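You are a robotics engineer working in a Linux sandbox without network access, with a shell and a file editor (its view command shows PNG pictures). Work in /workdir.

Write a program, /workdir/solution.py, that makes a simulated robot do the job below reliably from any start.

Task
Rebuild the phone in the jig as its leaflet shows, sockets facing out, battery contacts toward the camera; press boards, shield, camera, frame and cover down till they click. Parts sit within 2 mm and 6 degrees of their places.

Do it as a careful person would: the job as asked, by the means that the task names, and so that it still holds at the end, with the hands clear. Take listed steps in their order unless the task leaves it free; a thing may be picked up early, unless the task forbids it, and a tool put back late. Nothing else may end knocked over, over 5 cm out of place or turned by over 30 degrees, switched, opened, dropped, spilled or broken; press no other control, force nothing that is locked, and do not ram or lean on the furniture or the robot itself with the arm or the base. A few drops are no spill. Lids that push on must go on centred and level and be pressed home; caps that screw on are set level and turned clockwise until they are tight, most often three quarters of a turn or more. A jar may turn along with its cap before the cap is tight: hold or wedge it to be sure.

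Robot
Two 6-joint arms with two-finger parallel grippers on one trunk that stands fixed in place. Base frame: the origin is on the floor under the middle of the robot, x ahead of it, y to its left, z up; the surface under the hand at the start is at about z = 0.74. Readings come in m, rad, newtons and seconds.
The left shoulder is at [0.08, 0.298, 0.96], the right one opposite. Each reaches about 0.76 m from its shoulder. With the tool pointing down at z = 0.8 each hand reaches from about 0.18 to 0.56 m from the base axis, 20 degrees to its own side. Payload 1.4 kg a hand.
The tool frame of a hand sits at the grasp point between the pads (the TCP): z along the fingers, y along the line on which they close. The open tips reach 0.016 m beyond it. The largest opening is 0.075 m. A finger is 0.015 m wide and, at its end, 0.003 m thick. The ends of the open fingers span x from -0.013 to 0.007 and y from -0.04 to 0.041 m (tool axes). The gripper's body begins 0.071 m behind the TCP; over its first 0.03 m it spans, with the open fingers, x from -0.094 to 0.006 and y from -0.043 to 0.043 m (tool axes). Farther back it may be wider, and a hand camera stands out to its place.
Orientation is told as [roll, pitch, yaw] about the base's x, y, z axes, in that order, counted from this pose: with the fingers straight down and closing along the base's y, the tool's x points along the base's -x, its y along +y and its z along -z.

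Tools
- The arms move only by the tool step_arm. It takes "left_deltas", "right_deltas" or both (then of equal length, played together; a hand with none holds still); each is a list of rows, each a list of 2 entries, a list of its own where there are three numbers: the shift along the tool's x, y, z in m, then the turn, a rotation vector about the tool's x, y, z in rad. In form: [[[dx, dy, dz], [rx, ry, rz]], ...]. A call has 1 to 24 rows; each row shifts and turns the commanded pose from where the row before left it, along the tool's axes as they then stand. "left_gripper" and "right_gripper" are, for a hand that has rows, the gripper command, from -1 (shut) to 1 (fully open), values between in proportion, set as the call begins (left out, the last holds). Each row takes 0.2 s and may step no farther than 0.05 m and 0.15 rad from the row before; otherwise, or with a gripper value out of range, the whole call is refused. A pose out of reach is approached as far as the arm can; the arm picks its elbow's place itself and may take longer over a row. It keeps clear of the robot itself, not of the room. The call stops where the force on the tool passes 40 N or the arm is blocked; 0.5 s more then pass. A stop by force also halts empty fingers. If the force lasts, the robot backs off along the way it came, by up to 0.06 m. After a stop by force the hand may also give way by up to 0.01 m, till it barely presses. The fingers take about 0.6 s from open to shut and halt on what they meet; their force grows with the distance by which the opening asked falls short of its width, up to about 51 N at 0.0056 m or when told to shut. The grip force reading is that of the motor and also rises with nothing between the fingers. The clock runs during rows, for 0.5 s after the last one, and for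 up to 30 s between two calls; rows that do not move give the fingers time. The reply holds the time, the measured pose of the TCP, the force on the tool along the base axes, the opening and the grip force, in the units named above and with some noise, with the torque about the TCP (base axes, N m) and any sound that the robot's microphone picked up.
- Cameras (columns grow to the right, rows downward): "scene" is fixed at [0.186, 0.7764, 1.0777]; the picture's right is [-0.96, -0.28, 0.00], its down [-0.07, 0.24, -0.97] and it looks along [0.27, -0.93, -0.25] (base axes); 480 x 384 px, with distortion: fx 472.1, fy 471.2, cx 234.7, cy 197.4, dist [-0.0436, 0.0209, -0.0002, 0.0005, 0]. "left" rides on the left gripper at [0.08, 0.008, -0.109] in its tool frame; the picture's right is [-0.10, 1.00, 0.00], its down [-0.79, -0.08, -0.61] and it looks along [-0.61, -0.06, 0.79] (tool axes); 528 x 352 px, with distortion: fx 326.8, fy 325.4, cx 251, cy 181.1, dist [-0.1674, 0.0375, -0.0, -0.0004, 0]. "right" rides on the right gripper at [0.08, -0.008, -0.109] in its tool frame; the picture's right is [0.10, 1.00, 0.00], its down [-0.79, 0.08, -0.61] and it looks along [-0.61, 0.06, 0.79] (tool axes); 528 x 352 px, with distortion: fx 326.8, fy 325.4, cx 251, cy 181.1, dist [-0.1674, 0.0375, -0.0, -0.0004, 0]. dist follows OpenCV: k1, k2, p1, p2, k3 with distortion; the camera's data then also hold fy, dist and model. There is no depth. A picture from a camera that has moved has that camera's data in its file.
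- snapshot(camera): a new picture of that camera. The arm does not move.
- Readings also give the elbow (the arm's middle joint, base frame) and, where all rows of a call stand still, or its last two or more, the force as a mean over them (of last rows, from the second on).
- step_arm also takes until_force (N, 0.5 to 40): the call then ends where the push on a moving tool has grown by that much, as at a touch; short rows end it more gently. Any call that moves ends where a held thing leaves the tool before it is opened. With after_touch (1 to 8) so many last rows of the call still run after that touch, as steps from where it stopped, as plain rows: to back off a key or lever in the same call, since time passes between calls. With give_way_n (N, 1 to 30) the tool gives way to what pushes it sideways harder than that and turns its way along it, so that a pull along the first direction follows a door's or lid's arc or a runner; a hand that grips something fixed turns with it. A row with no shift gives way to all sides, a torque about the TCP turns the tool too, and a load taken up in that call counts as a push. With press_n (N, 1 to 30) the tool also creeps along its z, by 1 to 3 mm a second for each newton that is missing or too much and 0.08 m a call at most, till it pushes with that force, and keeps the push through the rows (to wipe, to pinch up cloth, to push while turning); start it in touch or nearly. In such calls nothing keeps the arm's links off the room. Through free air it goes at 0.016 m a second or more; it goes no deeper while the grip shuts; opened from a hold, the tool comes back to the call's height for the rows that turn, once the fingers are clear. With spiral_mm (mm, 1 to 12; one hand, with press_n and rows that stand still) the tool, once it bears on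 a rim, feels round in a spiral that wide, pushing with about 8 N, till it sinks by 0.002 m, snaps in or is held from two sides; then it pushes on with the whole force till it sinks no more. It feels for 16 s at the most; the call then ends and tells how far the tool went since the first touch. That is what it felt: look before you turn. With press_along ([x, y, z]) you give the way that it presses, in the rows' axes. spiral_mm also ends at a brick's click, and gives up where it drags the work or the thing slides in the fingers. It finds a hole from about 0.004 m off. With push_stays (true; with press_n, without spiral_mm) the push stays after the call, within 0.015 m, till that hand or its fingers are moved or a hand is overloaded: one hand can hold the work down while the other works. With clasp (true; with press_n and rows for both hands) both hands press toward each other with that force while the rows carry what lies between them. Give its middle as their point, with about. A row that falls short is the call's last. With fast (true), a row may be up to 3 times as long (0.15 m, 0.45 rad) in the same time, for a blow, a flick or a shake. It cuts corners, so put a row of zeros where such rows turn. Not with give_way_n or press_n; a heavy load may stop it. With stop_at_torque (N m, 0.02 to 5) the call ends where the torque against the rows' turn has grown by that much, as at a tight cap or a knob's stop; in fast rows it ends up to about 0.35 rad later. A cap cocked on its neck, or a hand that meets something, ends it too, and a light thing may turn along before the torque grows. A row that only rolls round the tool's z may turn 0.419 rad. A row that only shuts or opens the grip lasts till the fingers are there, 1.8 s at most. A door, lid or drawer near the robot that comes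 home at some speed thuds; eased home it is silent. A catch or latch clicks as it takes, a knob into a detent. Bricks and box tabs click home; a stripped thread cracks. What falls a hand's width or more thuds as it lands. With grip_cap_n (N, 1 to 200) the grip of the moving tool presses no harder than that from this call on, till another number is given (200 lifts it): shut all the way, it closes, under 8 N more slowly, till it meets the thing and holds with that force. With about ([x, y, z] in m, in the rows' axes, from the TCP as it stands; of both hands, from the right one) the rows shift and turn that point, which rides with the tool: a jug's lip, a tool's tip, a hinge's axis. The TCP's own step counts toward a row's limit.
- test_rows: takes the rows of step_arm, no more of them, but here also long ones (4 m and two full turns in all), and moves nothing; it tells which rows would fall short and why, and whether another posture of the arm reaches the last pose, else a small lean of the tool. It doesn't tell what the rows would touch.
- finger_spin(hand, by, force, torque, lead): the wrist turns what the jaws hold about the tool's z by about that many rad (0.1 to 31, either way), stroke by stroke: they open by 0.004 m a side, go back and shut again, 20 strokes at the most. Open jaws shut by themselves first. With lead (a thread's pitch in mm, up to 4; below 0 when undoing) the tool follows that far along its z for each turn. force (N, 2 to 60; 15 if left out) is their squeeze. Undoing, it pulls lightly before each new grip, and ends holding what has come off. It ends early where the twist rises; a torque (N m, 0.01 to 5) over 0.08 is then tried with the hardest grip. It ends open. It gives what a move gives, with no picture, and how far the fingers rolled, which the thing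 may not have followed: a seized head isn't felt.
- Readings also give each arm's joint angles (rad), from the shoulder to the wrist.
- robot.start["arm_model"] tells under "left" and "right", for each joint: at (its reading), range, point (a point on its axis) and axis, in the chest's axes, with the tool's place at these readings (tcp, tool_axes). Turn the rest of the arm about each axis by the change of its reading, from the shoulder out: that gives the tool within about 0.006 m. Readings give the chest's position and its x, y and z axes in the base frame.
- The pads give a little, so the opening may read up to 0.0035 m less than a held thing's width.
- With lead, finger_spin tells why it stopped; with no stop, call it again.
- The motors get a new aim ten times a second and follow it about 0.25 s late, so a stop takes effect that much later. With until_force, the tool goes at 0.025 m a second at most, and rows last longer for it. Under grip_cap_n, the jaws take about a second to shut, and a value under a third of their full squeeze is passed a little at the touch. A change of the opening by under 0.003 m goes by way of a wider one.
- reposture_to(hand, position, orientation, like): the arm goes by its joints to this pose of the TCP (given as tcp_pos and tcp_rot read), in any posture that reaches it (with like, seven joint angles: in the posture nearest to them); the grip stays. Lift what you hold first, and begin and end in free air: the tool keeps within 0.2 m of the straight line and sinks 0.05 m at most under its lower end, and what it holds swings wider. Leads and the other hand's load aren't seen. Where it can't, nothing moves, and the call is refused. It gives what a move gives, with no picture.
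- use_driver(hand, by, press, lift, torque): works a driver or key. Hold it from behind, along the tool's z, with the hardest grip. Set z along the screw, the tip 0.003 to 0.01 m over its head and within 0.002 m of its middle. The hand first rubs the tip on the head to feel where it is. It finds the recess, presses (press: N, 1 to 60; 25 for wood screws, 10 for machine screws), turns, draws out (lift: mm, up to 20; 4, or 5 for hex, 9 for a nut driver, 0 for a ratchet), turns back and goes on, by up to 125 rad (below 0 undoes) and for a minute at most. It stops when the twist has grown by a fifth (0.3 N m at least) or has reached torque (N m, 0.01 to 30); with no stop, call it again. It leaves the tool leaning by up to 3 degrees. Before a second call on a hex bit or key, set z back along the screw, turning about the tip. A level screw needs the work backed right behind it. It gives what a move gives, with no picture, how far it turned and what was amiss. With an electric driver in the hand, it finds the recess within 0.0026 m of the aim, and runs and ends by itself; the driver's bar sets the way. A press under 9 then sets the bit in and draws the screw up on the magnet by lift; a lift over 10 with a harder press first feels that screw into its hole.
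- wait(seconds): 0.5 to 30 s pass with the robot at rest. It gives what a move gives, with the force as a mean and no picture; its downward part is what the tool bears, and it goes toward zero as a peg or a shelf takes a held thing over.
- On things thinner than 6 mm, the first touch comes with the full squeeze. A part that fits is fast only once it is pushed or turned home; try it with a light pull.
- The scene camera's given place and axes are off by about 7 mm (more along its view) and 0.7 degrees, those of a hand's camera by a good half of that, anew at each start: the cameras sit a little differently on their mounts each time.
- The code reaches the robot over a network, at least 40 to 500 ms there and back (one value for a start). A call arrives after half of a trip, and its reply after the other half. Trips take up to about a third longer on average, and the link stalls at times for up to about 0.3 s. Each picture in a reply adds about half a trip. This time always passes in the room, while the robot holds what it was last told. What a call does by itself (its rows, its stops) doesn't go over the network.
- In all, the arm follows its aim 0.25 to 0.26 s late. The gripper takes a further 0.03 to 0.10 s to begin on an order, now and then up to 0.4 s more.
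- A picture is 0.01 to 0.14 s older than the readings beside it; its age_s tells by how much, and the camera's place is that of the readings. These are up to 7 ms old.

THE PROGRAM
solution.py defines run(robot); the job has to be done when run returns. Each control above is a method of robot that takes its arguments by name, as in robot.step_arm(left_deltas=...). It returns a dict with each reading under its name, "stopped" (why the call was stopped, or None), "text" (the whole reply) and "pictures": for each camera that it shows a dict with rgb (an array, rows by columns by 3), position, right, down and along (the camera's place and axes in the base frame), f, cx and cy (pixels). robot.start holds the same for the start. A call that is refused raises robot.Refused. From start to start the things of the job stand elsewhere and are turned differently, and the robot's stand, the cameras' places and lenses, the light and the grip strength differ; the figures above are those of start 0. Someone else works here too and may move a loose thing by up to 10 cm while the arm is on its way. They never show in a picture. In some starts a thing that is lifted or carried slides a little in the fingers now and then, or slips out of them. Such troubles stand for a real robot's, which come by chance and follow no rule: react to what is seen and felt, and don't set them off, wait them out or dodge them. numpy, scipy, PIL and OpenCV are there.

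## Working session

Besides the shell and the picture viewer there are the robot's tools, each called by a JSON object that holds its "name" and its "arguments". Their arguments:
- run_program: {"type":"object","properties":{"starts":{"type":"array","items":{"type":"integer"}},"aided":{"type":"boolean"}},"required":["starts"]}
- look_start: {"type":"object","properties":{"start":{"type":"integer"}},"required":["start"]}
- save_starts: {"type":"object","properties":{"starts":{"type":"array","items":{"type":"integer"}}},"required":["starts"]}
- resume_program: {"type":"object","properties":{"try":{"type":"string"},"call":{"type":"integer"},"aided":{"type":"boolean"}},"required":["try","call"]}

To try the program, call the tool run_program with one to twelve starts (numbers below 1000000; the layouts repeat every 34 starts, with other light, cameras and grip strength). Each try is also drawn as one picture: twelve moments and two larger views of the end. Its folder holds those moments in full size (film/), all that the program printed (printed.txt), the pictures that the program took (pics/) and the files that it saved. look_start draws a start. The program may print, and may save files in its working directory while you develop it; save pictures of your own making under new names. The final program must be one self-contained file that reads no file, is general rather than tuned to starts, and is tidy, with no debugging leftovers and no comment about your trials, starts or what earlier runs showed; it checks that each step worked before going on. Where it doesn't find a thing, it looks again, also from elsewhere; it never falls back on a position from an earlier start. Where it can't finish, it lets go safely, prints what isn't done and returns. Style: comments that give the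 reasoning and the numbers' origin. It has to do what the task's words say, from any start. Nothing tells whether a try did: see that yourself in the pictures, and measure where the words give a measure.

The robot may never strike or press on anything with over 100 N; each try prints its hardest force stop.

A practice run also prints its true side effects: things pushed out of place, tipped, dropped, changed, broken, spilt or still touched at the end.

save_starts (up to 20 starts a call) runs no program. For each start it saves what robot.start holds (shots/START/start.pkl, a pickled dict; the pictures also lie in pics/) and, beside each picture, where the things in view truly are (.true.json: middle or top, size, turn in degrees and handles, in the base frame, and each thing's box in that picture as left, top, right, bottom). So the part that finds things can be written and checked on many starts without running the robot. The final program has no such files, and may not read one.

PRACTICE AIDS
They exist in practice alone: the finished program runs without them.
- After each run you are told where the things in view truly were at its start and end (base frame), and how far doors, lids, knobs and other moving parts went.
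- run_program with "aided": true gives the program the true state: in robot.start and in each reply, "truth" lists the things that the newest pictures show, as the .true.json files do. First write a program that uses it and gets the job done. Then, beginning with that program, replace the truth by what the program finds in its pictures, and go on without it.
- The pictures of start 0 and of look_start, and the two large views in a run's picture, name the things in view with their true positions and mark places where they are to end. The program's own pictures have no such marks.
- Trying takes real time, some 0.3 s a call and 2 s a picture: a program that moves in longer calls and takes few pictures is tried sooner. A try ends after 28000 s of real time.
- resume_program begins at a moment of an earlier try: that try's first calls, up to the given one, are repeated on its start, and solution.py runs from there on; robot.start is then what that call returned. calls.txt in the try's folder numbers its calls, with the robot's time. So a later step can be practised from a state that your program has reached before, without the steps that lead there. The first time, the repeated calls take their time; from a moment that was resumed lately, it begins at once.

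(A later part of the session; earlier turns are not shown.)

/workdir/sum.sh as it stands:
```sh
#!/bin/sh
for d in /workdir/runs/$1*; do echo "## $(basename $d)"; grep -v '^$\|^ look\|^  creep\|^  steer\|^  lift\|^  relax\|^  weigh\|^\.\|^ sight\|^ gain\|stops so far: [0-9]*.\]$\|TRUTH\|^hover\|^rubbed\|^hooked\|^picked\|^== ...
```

{"name": "run_program", "arguments": {"starts": [184,196,199,198,218,230,233,217], "aided": true}}

```text
start 184: the program ran to its end; ended at 420 s after 387 calls; force stops 0; side effects: none; picture: runs/077_start184/film.png
truly, at the start (base frame, m): blue earphone socket middle [0.454, 0.184, 0.756], turned -62.0 degrees; round gold buzzer motor middle [0.499, 0.099, 0.756], turned -62.0 degrees; black ringer speaker middle [0.45, 0.094, 0.756], turned -62.0 degrees; slim black battery middle [0.407, -0.221, 0.757], turned 8.0 degrees; teal logic board middle [0.506, 0.201, 0.756], turned -62.0 degrees; silver shield cover middle [0.558, 0.138, 0.753], turned -62.0 degrees; square camera module middle [0.476, 0.142, 0.758], turned -62.0 degrees; green port board middle [0.42, 0.15, 0.756], turned -62.0 degrees; white middle frame middle [0.502, -0.161, 0.755], turned -82.0 degrees; red back cover middle [0.513, -0.253, 0.755], turned -82.0 degrees; white parts board middle [0.492, 0.141, 0.747], turned -62.0 degrees; cracked display middle [0.503, 0.353, 0.756], turned -90.0 degrees; black spares board middle [0.503, 0.353, 0.747], turned -90.0 degrees; grey parts board middle [0.482, -0.211, 0.749], turned -82.0 degrees; stripped grey chassis middle [0.573, -0.052, 0.767], turned -90.0 degrees; red scrap tray middle [0.628, 0.338, 0.75], turned -90.0 degrees
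truly, at the end (base frame, m): blue earphone socket middle [0.619, -0.034, 0.77], turned -90.0 degrees; round gold buzzer motor middle [0.619, -0.069, 0.77], turned -90.0 degrees; black ringer speaker middle [0.45, 0.094, 0.756], turned -62.0 degrees; slim black battery middle [0.407, -0.221, 0.757], turned 8.0 degrees; teal logic board middle [0.582, -0.052, 0.77], turned -90.0 degrees; silver shield cover middle [0.596, -0.041, 0.771], turned -91.0 degrees; square camera module middle [0.619, -0.052, 0.771], turned -90.0 degrees; green port board middle [0.42, 0.15, 0.756], turned -62.0 degrees; white middle frame middle [0.502, -0.161, 0.755], turned -82.0 degrees; red back cover middle [0.513, -0.253, 0.755], turned -82.0 degrees; stripped grey chassis middle [0.573, -0.052, 0.767], turned -90.0 degrees; phone rebuild leaflet middle [0.816, -0.032, 0.873], turned -100.0 degrees; grey parts board middle [0.482, -0.211, 0.749], turned -82.0 degrees; white parts board middle [0.493, 0.141, 0.747], turned -62.0 degrees; cracked display middle [0.503, 0.353, 0.756], turned -90.0 degrees; black spares board middle [0.503, 0.353, 0.747], turned -90.0 degrees

start 196: the program ran to its end; ended at 571 s after 516 calls; force stops 0; side effects: ph jack is still touched; ph chassis does not stay where it was left; ph jack does not stay where it was left; ph camera does not stay where it was left; ph board does not stay where it was left; ph motor does not stay where it was left; picture: runs/077_start196/film.png
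truly, at the start (base frame, m): blue earphone socket middle [0.526, 0.243, 0.756], turned -83.0 degrees; round gold buzzer motor middle [0.538, 0.148, 0.756], turned -83.0 degrees; black ringer speaker middle [0.49, 0.16, 0.756], turned -83.0 degrees; slim black battery middle [0.439, -0.22, 0.757], turned 17.0 degrees; teal logic board middle [0.58, 0.24, 0.756], turned -83.0 degrees; silver shield cover middle [0.607, 0.163, 0.753], turned -83.0 degrees; square camera module middle [0.532, 0.196, 0.758], turned -83.0 degrees; green port board middle [0.482, 0.224, 0.756], turned -83.0 degrees; white middle frame middle [0.523, -0.145, 0.755], turned -73.0 degrees; red back cover middle [0.549, -0.234, 0.755], turned -73.0 degrees; cracked display middle [0.503, 0.403, 0.756], turned -90.0 degrees; black spares board middle [0.503, 0.403, 0.747], turned -90.0 degrees; white parts board middle [0.547, 0.189, 0.747], turned -83.0 degrees; white key mat middle [0.534, 0.538, 0.778], turned -90.0 degrees; red scrap tray middle [0.628, 0.388, 0.75], turned -90.0 degrees; grey parts board middle [0.511, -0.197, 0.749], turned -73.0 degrees
truly, at the end (base frame, m): blue earphone socket middle [0.622, 0.015, 0.773], turned -90.0 degrees; round gold buzzer motor middle [0.62, -0.018, 0.77], turned -90.0 degrees; black ringer speaker middle [0.49, 0.16, 0.756], turned -83.0 degrees; slim black battery middle [0.439, -0.22, 0.757], turned 17.0 degrees; teal logic board middle [0.582, -0.001, 0.771], turned -90.0 degrees; silver shield cover middle [0.597, 0.01, 0.773], turned -91.0 degrees; square camera module middle [0.619, -0.001, 0.772], turned -90.0 degrees; green port board middle [0.482, 0.224, 0.756], turned -83.0 degrees; white middle frame middle [0.523, -0.145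, 0.755], turned -73.0 degrees; red back cover middle [0.549, -0.234, 0.755], turned -73.0 degrees; stripped grey chassis middle [0.573, -0.001, 0.768], turned -89.0 degrees; white parts board middle [0.547, 0.189, 0.747], turned -83.0 degrees; grey parts board middle [0.511, -0.197, 0.749], turned -73.0 degrees; phone rebuild leaflet middle [0.854, -0.069, 0.873], turned -89.0 degrees; red scrap tray middle [0.628, 0.388, 0.75], turned -90.0 degrees; black spares board middle [0.503, 0.403, 0.747], turned -90.0 degrees

start 199: the program ran to its end; ended at 118 s after 95 calls; force stops 0; side effects: none; picture: runs/077_start199/film.png
truly, at the start (base frame, m): blue earphone socket middle [0.502, 0.258, 0.756], turned -61.0 degrees; round gold buzzer motor middle [0.548, 0.174, 0.756], turned -61.0 degrees; black ringer speaker middle [0.499, 0.167, 0.756], turned -61.0 degrees; slim black battery middle [0.514, -0.13, 0.757], turned 17.0 degrees; teal logic board middle [0.553, 0.275, 0.756], turned -61.0 degrees; silver shield cover middle [0.606, 0.212, 0.753], turned -61.0 degrees; square camera module middle [0.525, 0.216, 0.758], turned -61.0 degrees; green port board middle [0.468, 0.223, 0.756], turned -61.0 degrees; white middle frame middle [0.6, -0.056, 0.755], turned -73.0 degrees; red back cover middle [0.624, -0.145, 0.755], turned -73.0 degrees; white parts board middle [0.541, 0.215, 0.747], turned -61.0 degrees; cracked display middle [0.503, 0.453, 0.756], turned -90.0 degrees; black spares board middle [0.503, 0.453, 0.747], turned -90.0 degrees; stripped grey chassis middle [0.573, 0.048, 0.767], turned -90.0 degrees; red scrap tray middle [0.628, 0.438, 0.75], turned -90.0 degrees
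truly, at the end (base frame, m): blue earphone socket middle [0.502, 0.258, 0.756], turned -61.0 degrees; round gold buzzer motor middle [0.548, 0.174, 0.756], turned -61.0 degrees; black ringer speaker middle [0.499, 0.167, 0.756], turned -61.0 degrees; slim black battery middle [0.514, -0.13, 0.757], turned 17.0 degrees; teal logic board middle [0.569, 0.256, 0.754], turned -63.0 degrees; silver shield cover middle [0.606, 0.213, 0.753], turned -61.0 degrees; square camera module middle [0.525, 0.216, 0.758], turned -61.0 degrees; green port board middle [0.468, 0.224, 0.756], turned -61.0 degrees; white middle frame middle [0.6, -0.056, 0.755], turned -73.0 degrees; red back cover middle [0.624, -0.145, 0.755], turned -73.0 degrees; white parts board middle [0.541, 0.216, 0.747], turned -61.0 degrees; red scrap tray middle [0.628, 0.438, 0.75], turned -90.0 degrees; stripped grey chassis middle [0.573, 0.048, 0.767], turned -90.0 degrees; black spares board middle [0.503, 0.453, 0.747], turned -90.0 degrees; orange front cover middle [0.558, 0.588, 0.776], turned -90.0 degrees; green keypad phone body middle [0.558, 0.588, 0.771], turned -90.0 degrees

start 198: the program ran to its end; ended at 387 s after 323 calls; force stops 0; side effects: none; picture: runs/077_start198/film.png
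truly, at the start (base frame, m): blue earphone socket middle [0.523, 0.104, 0.756], turned -86.0 degrees; round gold buzzer motor middle [0.53, 0.008, 0.756], turned -86.0 degrees; black ringer speaker middle [0.483, 0.022, 0.756], turned -86.0 degrees; slim black battery middle [0.432, -0.299, 0.757], turned 17.0 degrees; teal logic board middle [0.577, 0.098, 0.756], turned -86.0 degrees; silver shield cover middle [0.599, 0.019, 0.753], turned -86.0 degrees; square camera module middle [0.526, 0.056, 0.758], turned -86.0 degrees; green port board middle [0.478, 0.086, 0.756], turned -86.0 degrees; white middle frame middle [0.517, -0.225, 0.755], turned -73.0 degrees; red back cover middle [0.542, -0.314, 0.755], turned -73.0 degrees; grey parts board middle [0.505, -0.277, 0.749], turned -73.0 degrees; cracked display middle [0.453, 0.303, 0.756], turned -90.0 degrees; black spares board middle [0.453, 0.303, 0.747], turned -90.0 degrees; white parts board middle [0.541, 0.049, 0.747], turned -86.0 degrees; stripped grey chassis middle [0.523, -0.102, 0.767], turned -90.0 degrees
truly, at the end (base frame, m): blue earphone socket middle [0.569, -0.085, 0.77], turned -90.0 degrees; round gold buzzer motor middle [0.569, -0.119, 0.77], turned -90.0 degrees; black ringer speaker middle [0.483, 0.022, 0.756], turned -86.0 degrees; slim black battery middle [0.432, -0.299, 0.757], turned 17.0 degrees; teal logic board middle [0.532, -0.102, 0.77], turned -90.0 degrees; silver shield cover middle [0.546, -0.091, 0.771], turned -87.0 degrees; square camera module middle [0.569, -0.102, 0.771], turned -90.0 degrees; green port board middle [0.478, 0.086, 0.756], turned -86.0 degrees; white middle frame middle [0.517, -0.225, 0.755], turned -73.0 degrees; red back cover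 middle [0.542, -0.314, 0.755], turned -73.0 degrees; stripped grey chassis middle [0.523, -0.102, 0.767], turned -90.0 degrees; white parts board middle [0.541, 0.049, 0.747], turned -86.0 degrees; grey parts board middle [0.505, -0.277, 0.749], turned -73.0 degrees; phone rebuild leaflet middle [0.811, -0.131, 0.873], turned -85.0 degrees; cracked display middle [0.453, 0.303, 0.756], turned -90.0 degrees; black spares board middle [0.453, 0.303, 0.747], turned -90.0 degrees

start 218: the program ran to its end; ended at 554 s after 539 calls; force stops 0; side effects: ph shield is still touched; picture: runs/077_start218/film.png
truly, at the start (base frame, m): blue earphone socket middle [0.454, 0.184, 0.756], turned -62.0 degrees; round gold buzzer motor middle [0.499, 0.099, 0.756], turned -62.0 degrees; black ringer speaker middle [0.45, 0.094, 0.756], turned -62.0 degrees; slim black battery middle [0.407, -0.221, 0.757], turned 8.0 degrees; teal logic board middle [0.506, 0.201, 0.756], turned -62.0 degrees; silver shield cover middle [0.558, 0.138, 0.753], turned -62.0 degrees; square camera module middle [0.476, 0.142, 0.758], turned -62.0 degrees; green port board middle [0.42, 0.15, 0.756], turned -62.0 degrees; white middle frame middle [0.502, -0.161, 0.755], turned -82.0 degrees; red back cover middle [0.513, -0.253, 0.755], turned -82.0 degrees; white parts board middle [0.492, 0.141, 0.747], turned -62.0 degrees; cracked display middle [0.503, 0.353, 0.756], turned -90.0 degrees; black spares board middle [0.503, 0.353, 0.747], turned -90.0 degrees; grey parts board middle [0.482, -0.211, 0.749], turned -82.0 degrees
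truly, at the end (base frame, m): blue earphone socket middle [0.454, 0.184, 0.756], turned -62.0 degrees; round gold buzzer motor middle [0.499, 0.099, 0.756], turned -62.0 degrees; black ringer speaker middle [0.45, 0.094, 0.756], turned -62.0 degrees; slim black battery middle [0.407, -0.221, 0.757], turned 8.0 degrees; teal logic board middle [0.582, -0.052, 0.77], turned -90.0 degrees; silver shield cover middle [0.596, -0.04, 0.774], turned -89.0 degrees; square camera module middle [0.476, 0.142, 0.758], turned -62.0 degrees; green port board middle [0.42, 0.15, 0.756], turned -62.0 degrees; white middle frame middle [0.502, -0.161, 0.755], turned -82.0 degrees; red back cover middle [0.513, -0.253, 0.755], turned -82.0 degrees; stripped grey chassis middle [0.573, -0.052, 0.767], turned -90.0 degrees; grey parts board middle [0.482, -0.211, 0.749], turned -82.0 degrees; white parts board middle [0.493, 0.141, 0.747], turned -62.0 degrees; phone rebuild leaflet middle [0.816, -0.032, 0.873], turned -100.0 degrees; red scrap tray middle [0.628, 0.338, 0.75], turned -90.0 degrees; cracked display middle [0.503, 0.353, 0.756], turned -90.0 degrees

start 230: the program ran to its end; ended at 500 s after 552 calls; force stops 0; side effects: none; picture: runs/077_start230/film.png
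truly, at the start (base frame, m): blue earphone socket middle [0.526, 0.243, 0.756], turned -83.0 degrees; round gold buzzer motor middle [0.538, 0.148, 0.756], turned -83.0 degrees; black ringer speaker middle [0.49, 0.16, 0.756], turned -83.0 degrees; slim black battery middle [0.439, -0.22, 0.757], turned 17.0 degrees; teal logic board middle [0.58, 0.24, 0.756], turned -83.0 degrees; silver shield cover middle [0.607, 0.163, 0.753], turned -83.0 degrees; square camera module middle [0.532, 0.196, 0.758], turned -83.0 degrees; green port board middle [0.482, 0.224, 0.756], turned -83.0 degrees; white middle frame middle [0.523, -0.145, 0.755], turned -73.0 degrees; red back cover middle [0.549, -0.234, 0.755], turned -73.0 degrees; cracked display middle [0.503, 0.403, 0.756], turned -90.0 degrees; black spares board middle [0.503, 0.403, 0.747], turned -90.0 degrees; white parts board middle [0.547, 0.189, 0.747], turned -83.0 degrees; grey parts board middle [0.511, -0.197, 0.749], turned -73.0 degrees; stripped grey chassis middle [0.573, -0.002, 0.767], turned -90.0 degrees; white key mat middle [0.534, 0.538, 0.778], turned -90.0 degrees
truly, at the end (base frame, m): blue earphone socket middle [0.62, 0.015, 0.77], turned -90.0 degrees; round gold buzzer motor middle [0.62, -0.019, 0.77], turned -89.0 degrees; black ringer speaker middle [0.49, 0.16, 0.756], turned -83.0 degrees; slim black battery middle [0.439, -0.22, 0.757], turned 17.0 degrees; teal logic board middle [0.582, -0.002, 0.77], turned -90.0 degrees; silver shield cover middle [0.597, 0.009, 0.771], turned -87.0 degrees; square camera module middle [0.619, -0.002, 0.771], turned -90.0 degrees; green port board middle [0.482, 0.224, 0.756], turned -83.0 degrees; white middle frame middle [0.523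, -0.145, 0.755], turned -73.0 degrees; red back cover middle [0.549, -0.234, 0.755], turned -73.0 degrees; stripped grey chassis middle [0.573, -0.002, 0.767], turned -90.0 degrees; white parts board middle [0.547, 0.189, 0.747], turned -83.0 degrees; grey parts board middle [0.511, -0.197, 0.749], turned -73.0 degrees; phone rebuild leaflet middle [0.854, -0.069, 0.873], turned -89.0 degrees; red scrap tray middle [0.628, 0.388, 0.75], turned -90.0 degrees; cracked display middle [0.503, 0.403, 0.756], turned -90.0 degrees

start 233: the program ran to its end; ended at 417 s after 325 calls; force stops 0; side effects: none; picture: runs/077_start233/film.png
truly, at the start (base frame, m): blue earphone socket middle [0.502, 0.258, 0.756], turned -61.0 degrees; round gold buzzer motor middle [0.548, 0.174, 0.756], turned -61.0 degrees; black ringer speaker middle [0.499, 0.167, 0.756], turned -61.0 degrees; slim black battery middle [0.514, -0.13, 0.757], turned 17.0 degrees; teal logic board middle [0.553, 0.275, 0.756], turned -61.0 degrees; silver shield cover middle [0.606, 0.212, 0.753], turned -61.0 degrees; square camera module middle [0.525, 0.216, 0.758], turned -61.0 degrees; green port board middle [0.468, 0.223, 0.756], turned -61.0 degrees; white middle frame middle [0.6, -0.056, 0.755], turned -73.0 degrees; red back cover middle [0.624, -0.145, 0.755], turned -73.0 degrees; white parts board middle [0.541, 0.215, 0.747], turned -61.0 degrees; cracked display middle [0.503, 0.453, 0.756], turned -90.0 degrees; black spares board middle [0.503, 0.453, 0.747], turned -90.0 degrees; stripped grey chassis middle [0.573, 0.048, 0.767], turned -90.0 degrees
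truly, at the end (base frame, m): blue earphone socket middle [0.619, 0.066, 0.77], turned -91.0 degrees; round gold buzzer motor middle [0.619, 0.031, 0.77], turned -90.0 degrees; black ringer speaker middle [0.499, 0.167, 0.756], turned -61.0 degrees; slim black battery middle [0.514, -0.13, 0.757], turned 17.0 degrees; teal logic board middle [0.582, 0.048, 0.77], turned -90.0 degrees; silver shield cover middle [0.596, 0.059, 0.771], turned -92.0 degrees; square camera module middle [0.619, 0.048, 0.771], turned -90.0 degrees; green port board middle [0.468, 0.223, 0.756], turned -61.0 degrees; white middle frame middle [0.6, -0.056, 0.755], turned -73.0 degrees; red back cover middle [0.624, -0.145, 0.755], turned -73.0 degrees; stripped grey chassis middle [0.573, 0.048, 0.767], turned -90.0 degrees; white parts board middle [0.541, 0.215, 0.747], turned -61.0 degrees; grey parts board middle [0.587, -0.108, 0.749], turned -73.0 degrees; phone rebuild leaflet middle [0.83, -0.019, 0.873], turned -92.0 degrees; red scrap tray middle [0.628, 0.438, 0.75], turned -90.0 degrees

start 217: the program ran to its end; ended at 417 s after 303 calls; force stops 0; side effects: none; picture: runs/077_start217/film.png
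truly, at the start (base frame, m): blue earphone socket middle [0.476, 0.183, 0.756], turned -85.0 degrees; round gold buzzer motor middle [0.484, 0.088, 0.756], turned -85.0 degrees; black ringer speaker middle [0.437, 0.102, 0.756], turned -85.0 degrees; slim black battery middle [0.376, -0.206, 0.757], turned -2.0 degrees; teal logic board middle [0.531, 0.178, 0.756], turned -85.0 degrees; silver shield cover middle [0.554, 0.099, 0.753], turned -85.0 degrees; square camera module middle [0.48, 0.135, 0.758], turned -85.0 degrees; green port board middle [0.432, 0.165, 0.756], turned -85.0 degrees; white middle frame middle [0.481, -0.164, 0.755], turned -92.0 degrees; red back cover middle [0.475, -0.256, 0.755], turned -92.0 degrees; grey parts board middle [0.452, -0.209, 0.749], turned -92.0 degrees; stripped grey chassis middle [0.573, -0.052, 0.767], turned -90.0 degrees; white key mat middle [0.534, 0.488, 0.778], turned -90.0 degrees; cracked display middle [0.503, 0.353, 0.756], turned -90.0 degrees; white parts board middle [0.495, 0.129, 0.747], turned -85.0 degrees; orange front cover middle [0.558, 0.488, 0.776], turned -90.0 degrees
truly, at the end (base frame, m): blue earphone socket middle [0.62, -0.035, 0.77], turned -90.0 degrees; round gold buzzer motor middle [0.62, -0.069, 0.77], turned -90.0 degrees; black ringer speaker middle [0.437, 0.102, 0.756], turned -85.0 degrees; slim black battery middle [0.376, -0.206, 0.757], turned -2.0 degrees; teal logic board middle [0.582, -0.052, 0.77], turned -90.0 degrees; silver shield cover middle [0.597, -0.041, 0.771], turned -90.0 degrees; square camera module middle [0.619, -0.052, 0.771], turned -89.0 degrees; white middle frame middle [0.481, -0.164, 0.755], turned -92.0 degrees; red back cover middle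 [0.475, -0.256, 0.755], turned -92.0 degrees; stripped grey chassis middle [0.573, -0.052, 0.767], turned -90.0 degrees; grey parts board middle [0.452, -0.209, 0.749], turned -92.0 degrees; white parts board middle [0.495, 0.129, 0.747], turned -85.0 degrees; phone rebuild leaflet middle [0.807, 0.007, 0.873], turned -80.0 degrees; cracked display middle [0.503, 0.353, 0.756], turned -90.0 degrees; black spares board middle [0.503, 0.353, 0.747], turned -90.0 degrees; red scrap tray middle [0.628, 0.338, 0.75], turned -90.0 degrees
```

```bash
cd /workdir; ./sum.sh 077 | sed 's/Traceback.*RuntimeError//' | cut -c1-900; awk '/TAMPED/,/END/' runs/077_start196/printed.txt | grep  '^.look\|steer\|^ look\|^the\|RECO' | cut -c1-200 | sed 's/  */ /g' | head -70
```

```text
## 077_start184
pick[6] logic l50 snap[54] OK:logic; pick[63] shield l45 NUDGE[106] snap[121] OK:shield; pick[129] buzzer r45 OK:buzzer 1.3,7.1; pick[190] camera r40 snap[226] OK:camera; OK:buzzer 0.3,6.8; pick[239] earphone r45 TAMP[273] OK:buzzer 0.5,0.8; OK:earphone 0.1,0.5; POPPED 0 missing [] END calls 387 real 573 
## 077_start196
pick[6] logic l45 snap[37] OK:logic; pick[52] shield l40 NUDGE[98] snap[119] OK:shield; pick[132] buzzer l50 OK:buzzer 0.1,6.5; pick[194] camera l45 snap[228] OK:camera; OK:buzzer 0.2,6.4; pick[251] earphone l50 no good hold of the earphone RECOVER[270] 16.8 pick[273] earphone l50 TAMP[293] OK:buzzer 0.7,0.5; the earphone does not go in RECOVER[467] 7.6 : out of real time POPPED 0 missing ['earphone'] END calls 516 real 760 
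## 077_start198
pick[6] logic r50 snap[43] OK:logic; pick[52] shield r45 NUDGE[103] snap[117] OK:shield; pick[126] buzzer r25 OK:buzzer 0.4,6.8; pick[176] camera r35 snap[229] OK:camera; OK:buzzer 0.3,6.9; pick[242] earphone r45 TAMP[270] OK:buzzer 0.5,0.6; OK:earphone 0.4,0.5; POPPED 0 missing [] END calls 323 real 536 
## 077_start199
pick[3] logic l35 no good hold of the logic RECOVER[33] 19.8 pick[38] logic l35 the logic is not where it was RECOVER[47] 74.80000000000001 SEARCH[47] FOUND[49] [548.8 266.5 754.4   7.1  15.3 -60.3] pick[49] logic l35 the logic is not where it was RECOVER[72] 20.400000000000002 SEARCH[76] FOUND[78] [550.8 263.5 753.1   7.6  14.  -57.2] pick[78] logic l40 the logic is not where it was RECOVER[91] 20.6 SEARCH[95] : too many searches POPPED 0 missing ['logic', 'shield', 'buzzer', 'camera', 'earphone'] END calls 95 real 190 
## 077_start217
pick[6] logic l50 snap[35] OK:logic; pick[44] shield r45 NUDGE[85] snap[100] OK:shield; pick[108] buzzer r40 OK:buzzer 0.4,0.4; pick[160] camera r45 snap[203] OK:camera; OK:buzzer 0.2,6.6; pick[216] earphone r50 TAMP[231] OK:buzzer 0.5,0.5; OK:earphone 0.3,0.3; POPPED 0 missing [] END calls 303 real 530 
## 077_start218
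pick[6] logic l50 snap[40] OK:logic; pick[48] shield l45 pick[92] shield r40 the fingers do not come to rest at the shield RECOVER[189] 24.1 pick[194] shield r40    [278] t=283.3 stopped in row 1 (right hand): the arm was blocked (hand on something outside); the commanded stopped in row 1 (right hand): the arm was blocked (hand on something outside); the commanded pose is now the  RECOVER[278] 24.1 pick[282] shield r40    [358] t=349.1 stopped in row 1 (right hand): the arm was blocked (hand on something outside); the commanded stopped in row 1 (right hand): the arm was blocked (hand on something outside); the commanded pose is now the  RECOVER[358] 24.1 pick[362] shield r40 pop[421] snap[423] no good hold of the shield RECOVER[425] 23.8 The shield has popped out. pick[430] shield r45 the shield is not where it was RECOVER[433] 24.1 SEARCH[433] FOUND[441] [ 594.2  -44.2  770.1    9.5   -
## 077_start230
pick[6] logic l45 snap[71] OK:logic; pick[80] shield l40 NUDGE[146] snap[165] OK:shield; pick[174] buzzer l50 OK:buzzer 0.3,0.7; pick[280] camera l45 snap[356] OK:camera; OK:buzzer 0.2,6.5; pick[375] earphone l50 TAMP[455] OK:buzzer 0.6,0.3; OK:earphone 0.3,0.3; POPPED 0 missing [] END calls 552 real 664 
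## 077_start233
pick[3] logic l35 snap[41] OK:logic; pick[50] shield l30 NUDGE[108] snap[118] OK:shield; pick[127] buzzer l40 OK:buzzer 0.1,6.6; pick[171] camera l40 snap[221] OK:camera; OK:buzzer 0.1,6.4; pick[234] earphone l40 TAMP[250] OK:buzzer 0.5,0.6; OK:earphone 0.2,0.5; POPPED 0 missing [] END calls 325 real 544 
 look[323] l 0.4s lag1.2 q0.74 d [-0.4 0.2 -0.8 0. -0. -0.1] jig0.88 cha0.72 buz0.64 fin0.77 ear0.46
 look[330] l 0.4s lag1.6 q0.73 d [-0.1 0. -0.1 -0. -0.1 0.1] jig0.57 cha0.74 buz0.88 fin0.71 ear0.53
 look[332] l 0.3s lag1.2 q0.68 d [-0.6 0.5 -0.8 -0. 0. 0. ] jig0.57 cha0.68 fin0.68 ear0.46
.look[332] edge [-6.7 -2.2 31.6 -1.3 0.9 0.1] F [ 4.9 -3. -1.4] tips [0.2 0.4 1.9] 7.6
 look[341] l 0.5s lag1.3 q0.66 d [-0.1 -0.2 -0.3 -0. 0.1 0. ] jig0.44 cha0.67 fin0.74 ear0.58
.look[341] edge [ 0.4 -1.1 10.5 -0.2 -0.6 0.2] F [-1.8 1.2 0.5] tips [0.2 0.4 1.9] 7.6
 look[350] l 0.5s lag1.4 q0.63 d [ 0.3 -0.9 0. -0.2 -0.1 -0.1] jig0.46 cha0.64 fin0.78 ear0.48
.look[350] edge [ 1.3 0.3 3.6 0. -0.6 -0. ] F [-1.1 0.4 -0.3] tips [0.2 0.4 1.9] 7.6
 look[353] l 0.5s lag1.1 q0.64 d [-0.4 -0.2 -0.3 -0. 0. -0. ] jig0.49 cha0.64 fin0.78 ear0.53
.look[353] edge [ 0.8 0.2 3.5 -0. -0.2 -0.3] F [ 0.2 -0.3 0.3] tips [0.2 0.3 1.9] 7.6
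 look[361] l 0.5s lag1.2 q0.64 d [ 0. -0.1 0.4 -0. 0.1 0.1] jig0.59 cha0.64 fin0.78 ear0.49
.look[361] edge [ 0. -0.3 2.3 -0.2 0. -0.2] F [-2.9 2.6 0.8] tips [0.2 0.3 1.9] 7.6
 steer[361] (0.8 0.2 3.5|0.3 0.2 0.3) (0.9 -0.0 3.0|0.7 0.7 1.1) (0.5 0.2 2.9|0.0 -1.8 2.4) (0.3 0.1 3.2|0.4 -1.2 0.2) (0.3 -0.2 2.3|-2.0 -1.8 1.1) (0.1 -0.4 1.8|-2.5 -4.0 0.5) (-0.1 -0.3 1.9|-2.5 -3
 look[367] l 0.5s lag1.0 q0.63 d [-0.2 0.1 -0.2 -0. -0. -0. ] jig0.58 cha0.63 fin0.76 ear0.44
.look[367] edge [ 0.4 0.7 2.3 -0.1 -0.2 0. ] F [-0.2 -0.9 1.7] tips [0.2 0.3 1.9] 7.6
 steer[367] (0.0 -0.3 2.3|-2.5 -2.9 0.8) (0.4 -0.2 2.5|2.0 1.3 1.3) (0.2 -0.2 2.1|-2.4 -3.3 1.3) (0.5 -0.2 2.0|-1.2 -3.5 2.1) (0.5 0.6 1.9|-3.8 -5.6 3.4) (0.6 0.7 2.4|0.9 -0.2 1.7)
 look[378] l 0.6s lag1.4 q0.63 d [-0. -0.6 0.5 -0. -0. 0. ] jig0.60 cha0.64 fin0.78 ear0.46
.look[378] edge [ 0.9 0.9 2.2 0.2 -0.3 0.2] F [ 0.1 -0.2 4.2] tips [0.3 0.2 1.9] 7.6
 steer[378] (0.4 0.7 2.3|0.9 -0.2 1.7) (0.4 0.6 1.9|-0.5 -0.3 2.4) (0.1 0.9 1.8|0.7 -0.2 3.6) (0.2 0.9 1.6|-2.7 -3.7 3.2) (0.3 0.9 1.7|0.2 0.1 3.1) (0.4 0.9 1.6|1.1 -0.4 3.1) (0.4 0.9 1.7|-0.2 -0.3 2
 look[384] l 1.0s lag1.3 q0.63 d [-0.1 -0.5 0.1 -0.1 -0.1 -0.1] jig0.58 cha0.64 fin0.79 ear0.57
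.look[384] edge [ 1. 0.7 3.3 -6.6 -0.1 -0.1] F [-0.5 0.1 1.9] tips [0.2 0.3 0.8] 7.6
 steer[384] (0.9 0.9 2.2|0.2 0.1 4.2) (0.8 1.0 2.3|-0.1 -0.8 2.7) (0.6 0.9 2.1|-2.3 -3.8 2.3) (0.6 0.9 2.2|0.0 -0.3 2.4) (0.4 0.8 2.0|-1.4 -3.1 2.3) (0.5 0.8 2.2|-0.1 -0.5 1.9)
 look[392] l 0.5s lag1.3 q0.60 d [ 0.2 -0. 0.3 -0. -0.1 0. ] jig0.64 cha0.59 fin0.71 ear0.66
.look[392] edge [-0.4 1.2 3.3 -4.6 1.2 0.8] F [ 1. -0.4 2.4] tips [0.2 0. 0.8] 7.6
 steer[392] (1.0 0.7 3.3|-0.1 -0.5 1.9) (0.4 1.4 3.4|0.9 1.3 4.2) (0.4 1.1 3.2|-1.9 -2.4 4.2) (0.3 0.6 3.3|1.6 0.2 3.1) (0.2 0.5 3.1|0.3 -0.1 3.1) (-0.2 0.7 3.2|1.5 1.9 2.9) (0.1 0.6 3.0|0.4 1.0 2.4)
 look[398] l 1.1s lag1.2 q0.59 d [ 0.7 0.8 0.2 0.1 -0. 0. ] jig0.64 cha0.58 fin0.75 ear0.46
.look[398] edge [-0.3 1.4 2.1 2.6 1.5 1.5] F [ 0.2 -0.8 3.4] tips [0.3 0.2 1.9] 7.6
 steer[398] (-0.4 1.2 3.3|0.4 1.0 2.4) (-1.3 2.1 3.6|2.5 3.6 3.1) (0.3 1.1 3.1|-1.5 -1.4 2.8) (0.4 1.2 3.6|1.5 2.5 3.0) (0.4 0.9 3.2|0.1 1.1 3.0) (0.6 0.8 3.2|0.8 0.2 3.4)
 look[409] l 0.6s lag1.4 q0.59 d [ 0.2 0.3 0.2 0.1 -0.2 0.2] jig0.64 cha0.58 fin0.73 ear0.48
.look[409] edge [-0.2 1.3 2. 3.1 1.6 1.5] F [ 3.4 -1.7 5.4] tips [0.3 0.1 1.9] 7.6
 steer[409] (-0.3 1.4 2.1|0.8 0.2 3.4) (-0.2 1.2 1.8|-2.5 -2.7 3.9) (0.2 1.3 2.1|1.2 1.8 4.3) (-0.3 1.3 1.9|-1.2 -2.7 3.8) (-0.0 1.3 2.0|1.3 -0.1 3.2) (0.1 1.4 1.9|1.6 2.7 4.3) (0.1 1.5 1.9|1.8 3.1 3
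 look[415] l 0.5s lag1.3 q0.58 d [ 1. 1.2 0.1 0.1 -0.1 0.3] jig0.64 cha0.57 fin0.75 ear0.51
.look[415] edge [0. 1.1 2. 3.1 1.6 1. ] F [ 1.2 -0.9 3.9] tips [0.3 0.1 1.9] 7.6
 steer[415] (-0.2 1.3 2.0|1.6 3.4 5.4) (0.0 1.0 1.9|-0.7 -0.6 2.9) (0.0 1.1 2.0|1.2 1.3 3.4) (0.6 0.7 2.0|0.7 0.2 3.8) (0.6 0.7 2.1|1.0 1.2 4.0) (1.2 0.4 2.0|0.9 1.2 3.9)
 look[421] l 0.5s lag1.1 q0.59 d [ 0.7 1. 0.3 0. -0.1 0.1] jig0.65 cha0.58 fin0.76 ear0.52
.look[421] edge [0.1 0.9 1.9 2.6 1.3 0.5] F [ 1.6 -0.3 2.8] tips [0.3 0. 1.9] 7.6
 steer[421] (0.0 1.1 2.0|0.9 1.2 3.9) (0.5 0.9 1.8|-0.4 1.5 2.8) (1.3 0.4 2.0|-0.5 0.7 3.0) (0.7 0.9 2.1|3.8 4.9 3.0) (1.1 0.4 1.6|0.4 2.0 3.3) (0.8 0.4 1.7|0.3 1.6 2.8)
 look[431] l 0.6s lag1.3 q0.61 d [ 0.2 -0.2 0.3 0.1 -0. -0. ] jig0.62 cha0.61 fin0.76 ear0.49
.look[431] edge [ 0.1 -0.4 1.9 1.6 0.6 0.1] F [ 1.9 -0.9 3.4] tips [ 0.3 -0. 1.9] 7.6
 steer[431] (0.1 0.9 1.9|0.3 1.6 2.8) (0.8 -0.6 1.4|-0.5 0.2 3.5) (-0.2 -0.2 1.7|0.0 0.0 3.5) (-0.4 -0.2 1.7|0.2 0.5 4.6) (-0.2 -0.4 1.6|0.6 1.5 3.6) (-0.5 -0.2 1.8|0.9 1.1 5.0) (-0.4 -0.1 1.9|1.1 1.
 look[437] l 0.6s lag1.2 q0.62 d [ 0.1 -0.1 0.8 0. -0.1 0.1] jig0.65 cha0.62 fin0.78 ear0.49
.look[437] edge [ 0.2 -0.5 2. 1.5 0.1 0.4] F [-2.8 1.7 6.8] tips [ 0.3 -0.1 1.9] 7.6
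 steer[437] (0.1 -0.4 1.9|0.9 1.9 3.4) (0.2 -0.5 1.9|0.4 0.5 2.9) (0.3 -0.6 1.7|0.2 1.0 3.5) (-0.0 -0.2 2.0|1.9 3.1 3.4) (0.0 -0.4 1.6|0.4 -0.1 4.9) (-0.1 -0.3 1.3|-1.6 -2.8 6.8)
 look[443] l 0.5s lag1.0 q0.62 d [ 0.3 0.1 0.2 0. -0.1 0.1] jig0.63 cha0.62 fin0.76 ear0.49
.look[443] edge [ 0.3 -0.2 2. 1.5 -0.3 0.1] F [-0.2 0.3 3.7] tips [ 0.3 -0.1 1.9] 7.6
 steer[443] (0.2 -0.5 2.0|-1.6 -2.8 6.8) (0.3 -0.5 2.2|-0.8 -0.6 4.6) (0.3 -0.5 2.2|-0.5 -0.9 5.3) (0.4 -0.4 2.3|1.2 1.2 5.0) (0.2 -0.1 2.1|-0.6 -1.9 8.2) (0.2 -0.2 2.2|-0.3 -0.2 3.7)
 look[449] l 0.7s lag1.1 q0.62 d [ 0.2 0.1 0.8 -0. -0.1 0. ] jig0.63 cha0.62 fin0.76 ear0.49
.look[449] edge [ 0.5 0.3 2. 1.4 -0.6 -0. ] F [-1.9 -0.3 5.4] tips [ 0.3 -0.2 1.9] 7.6
 steer[449] (0.3 -0.2 2.0|-0.3 -0.2 3.7) (0.3 -0.0 1.8|0.5 -0.5 3.9) (0.1 0.1 1.7|0.0 -1.1 4.4) (0.3 0.2 1.6|-0.2 -1.5 4.6) (0.3 0.1 1.6|-0.9 -2.1 4.5) (0.3 0.2 1.5|0.3 -1.9 5.4)
 look[455] l 0.8s lag1.1 q0.62 d [ 0.1 -0. 0.2 0.1 -0.1 0. ] jig0.55 cha0.63 fin0.78 ear0.48
.look[455] edge [ 0.5 0.6 2. 1.3 -1. -0.3] F [-3. 1.2 6. ] tips [ 0.3 -0.2 1.9] 7.6
 steer[455] (0.5 0.3 2.0|0.3 -1.9 5.4) (0.3 0.4 2.1|-1.0 -3.9 8.8) (0.4 0.6 2.2|-2.5 -5.3 5.2) (0.4 0.7 2.3|-1.7 -3.2 6.0) (0.4 0.7 2.4|-0.8 -0.9 5.9) (0.3 0.9 2.3|-1.1 -3.0 6.0)
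 look[461] l 0.6s lag1.1 q0.62 d [ 0.4 0.1 0.2 -0. -0.1 0.1] jig0.58 cha0.63 fin0.77 ear0.56
.look[461] edge [ 0.3 0.8 2. 1.5 -0.9 -0.4] F [ 1.1 -1.3 4.8] tips [ 0.3 -0.3 1.9] 7.6
 steer[461] (0.5 0.6 2.0|-1.1 -3.0 6.0) (0.5 0.7 2.1|-0.5 -2.1 5.2) (0.4 0.7 2.3|0.5 2.2 5.8) (0.1 0.7 2.2|1.1 0.1 5.3) (0.2 0.7 2.0|0.3 -0.8 5.8) (0.2 0.6 2.1|1.3 1.1 4.8)
 look[467] l 0.6s lag1.2 q0.62 d [-0. 0.1 0.4 0. -0. -0. ] jig0.56 cha0.63 fin0.79 ear0.53
.look[467] edge [ 0.3 0.8 1.9 1.7 -1. -0.4] F [-1. -0.6 5.6] tips [ 0.3 -0.3 1.9] 7.6
 steer[467] (0.3 0.8 2.0|1.3 1.1 4.8) (0.1 0.9 1.9|0.0 2.4 5.8) (0.1 0.9 1.8|0.5 -2.3 5.2) (0.3 1.0 1.9|0.1 -1.4 5.8) (0.2 1.0 1.9|-1.2 -1.5 6.3) (0.2 1.1 1.9|0.6 -1.0 5.6)
the earphone socket does not go in
RECOVER[467] 7.6
 look[479] l 0.4s lag1.4 q0.48 d [-0.3 -0.5 -0.2 -0.6 -0.1 0. ] jig0.05 cha0.52 fin0.71 ear0.49
.look[479] edge [-2.9 0.3 44. 0.1 -0.7 0.6] F [-2.5 1.3 -0.7] tips [ 0.3 -0.1 1.9] 7.6
 look[485] l 0.5s lag1.2 q0.59 d [ 0.5 0.2 -0.6 -0.8 0.1 -0.2] jig0.08 cha0.62 fin0.76 ear0.57
.look[485] edge [ 0.9 1.9 11. -0.1 -1.2 -0.9] F [-0.3 1. 2. ] tips [ 0.2 -0.1 1.9] 7.6
 look[492] l 0.5s lag1.3 q0.59 d [ 0.4 -0.7 0. -0.5 -0. -0. ] jig0.08 cha0.61 fin0.76 ear0.51
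.look[492] edge [ 1.1 -0.7 3.2 -0.5 -1. -1. ] F [-2.8 1.7 0.5] tips [ 0.2 -0.2 1.9] 7.6
 look[497] l 0.6s lag1.1 q0.60 d [ 0.4 0.2 -0.5 -0.4 -0. 0. ] jig0.11 cha0.62 fin0.77 ear0.54
.look[497] edge [-0.9 0.3 3.5 -0.2 -0.7 -0.4] F [-0.7 1.7 0.8] tips [ 0.2 -0.3 1.9] 7.6
 look[503] l 0.6s lag0.9 q0.62 d [ 0.3 1.3 -0.7 -0.5 0.1 -0.1] jig0.32 cha0.63 fin0.77 ear0.57
.look[503] edge [ 0.1 0.1 2.3 0.1 -1. -0.3] F [-2.2 1.9 1.5] tips [ 0.2 -0.4 1.9] 7.6
```

```bash
cd /workdir; grep -v '^$\|^ gain' runs/077_start199/printed.txt | sed 's/  */ /g' | cut -c1-230 | head -40
```

```text
 sight[3] left jig True (array([578., 44., 764.]), -84.3)
 sight[3] left white board True (array([528., 219., 740.]), -56.5)
 sight[3] left grey board True (array([ 603., -100., 740.]), -68.5)
===== logic board
.ck 3 t=4.8 real=20
pick[3] logic board left 0 35
 look[5] l 0.4s lag1.0 q0.44 d [-7.8 4.3 -1.4 2. 0.7 -0. ] whi0.46 log0.42 shi0.45 fin0.86
 creep[7] (0.3 1.8 6.1) (-0.4 0.2 0.6) rot [-0.1 0.4 0.5]
 look[8] l 0.8s lag1.3 q0.41 d [-1. 1.8 1. -0.2 0.4 -0.2] whi0.27 log0.34 shi0.48 cam0.60 ear0.78 fin0.87
 creep[18] (-2.6 -0.0 8.8) (-2.2 -1.2 2.1) (-0.1 1.1 2.0) (-0.1 1.0 1.4) (0.2 1.2 1.6) (0.2 2.0 1.2) (0.2 2.0 1.2) (0.4 2.0 0.9) (0.4 2.1 1.1) (0.4 1.9 1.0) (0.5 2.0 1.0) rot [ 0.2 -0.1 -0.1]
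 look[19] l 0.8s lag1.1 q0.44 d [ 0.5 -0.3 0.9 0. 0. -0. ] whi0.26 log0.42 shi0.46 cam0.61 ear0.65 fin0.81
 creep[23] (-5.8 -1.7 1.3) (-5.4 -2.0 0.9) (-4.4 -1.7 0.9) (-1.6 -0.8 1.1) (-0.9 -0.9 0.1) rot [ 0.8 -0.5 -0.2]
 look[24] l 0.6s lag1.2 q0.44 d [ 0.2 0.5 0.8 0.2 -0. -0.1] whi0.27 log0.43 shi0.45 cam0.60 ear0.66 fin0.81
 creep[28] (-4.8 -0.4 0.5) (-3.6 -0.5 0.5) (-3.2 -0.4 0.2) (-2.7 -0.2 -0.1) (-0.7 -0.1 -0.5) rot [ 1.3 -0.7 -0.2]
 look[29] l 0.4s lag0.9 q0.40 d [ 0.3 1.1 0.5 0.1 -0. -0. ] whi0.25 log0.29 shi0.47 cam0.62 ear0.70 fin0.81
 look[30] l 0.5s lag0.9 q0.39 d [ 0.4 1. 0.6 0.1 -0. -0. ] whi0.24 log0.28 shi0.46 cam0.60 ear0.68 fin0.81
 look[32] l 0.6s lag1.0 q0.37 d [ 0.3 -0.3 -0.1 0.1 0. -0. ] whi0.19 log0.26 shi0.49 buz0.06 cam0.61 ear0.81 fin0.87
no good hold of the logic board
RECOVER[33] 19.8
 TRUTH[33] logic board xy [-214.1 -16.8] yaw 27.0 tilt 2 [0.753, 0.759] chassis [0.573, 0.048, 0.767] -90.0
 lift[38] F3.6 (1.0 -0.6 1.5|0.4) (1.1 -1.5 1.9|0.2) (1.3 -2.2 2.4|-0.6) (3.6 -5.5 9.8|-1.2) (0.3 -5.7 27.3|-2.6)
pick[38] logic board left 0 35
 look[44] l 0.5s lag1.3 q0.27 d [-0.4 0.3 -0.5 -0.1 0. 0. ] whi0.28 log0.22 shi0.43 fin0.84
 look[45] l 0.4s lag1.3 q0.28 d [-0.7 1. -0.8 -0. 0. 0. ] whi0.29 log0.22 shi0.49 fin0.84
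 sight[47] left white board True (array([528., 219., 740.]), -56.5)
the logic board is not where it was
RECOVER[47] 74.80000000000001
 TRUTH[47] logic board xy [-212.1 -15.8] yaw 27.0 tilt 17 [0.746, 0.765] chassis [0.573, 0.048, 0.767] -90.0
SEARCH[47]
 look[49] l 0.6s lag0.6 q0.64 d [-2.5 0.5 -1. 0.3 0.3 0.7] whi0.64 shi0.51 buz0.80 cam0.67 ear0.32 por0.59 spe0.87 fin0.85
FOUND[49] [548.8 266.5 754.4 7.1 15.3 -60.3]
 TRUTH[49] logic board xy [-212.1 -15.8] yaw 27.0 tilt 17 [0.746, 0.765] chassis [0.573, 0.048, 0.767] -90.0
pick[49] logic board left 0 35
 look[51] l 0.2s lag1.1 q0.68 d [-3.9 5.6 0.4 0.2 0.4 0.4] whi0.69 shi0.73 log0.66 fin0.83
 creep[56] (0.2 0.5 6.8) (2.6 2.7 3.9) (2.7 2.9 2.5) (1.8 1.9 0.7) (0.9 0.8 -0.4) rot [ 0.1 -0.1 0. ]
 look[57] l 0.2s lag1.0 q0.59 d [-1.1 0.7 0.1 0.3 -0. 0.6] whi0.55 shi0.82 buz0.68 cam0.66 ear0.41 log0.53 fin0.88
 creep[61] (0.7 0.2 6.6) (-0.7 -2.8 0.7) (-0.7 -2.6 0.3) (2.0 0.6 1.6) (1.0 0.2 -0.4) rot [0.2 0. 0.3]
 look[64] l 0.4s lag1.2 q0.59 d [-0.5 0.4 -0.1 0. 0. 0.1] whi0.49 shi0.78 buz0.71 cam0.61 ear0.92 log0.51 fin0.86
 look[71] l 0.2s lag1.3 q0.60 d [-0.4 0.4 -0.3 0. 0. 0.1] whi0.48 shi0.76 buz0.73 cam0.64 ear0.92 log0.52 fin0.86
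the logic board is not where it was
```

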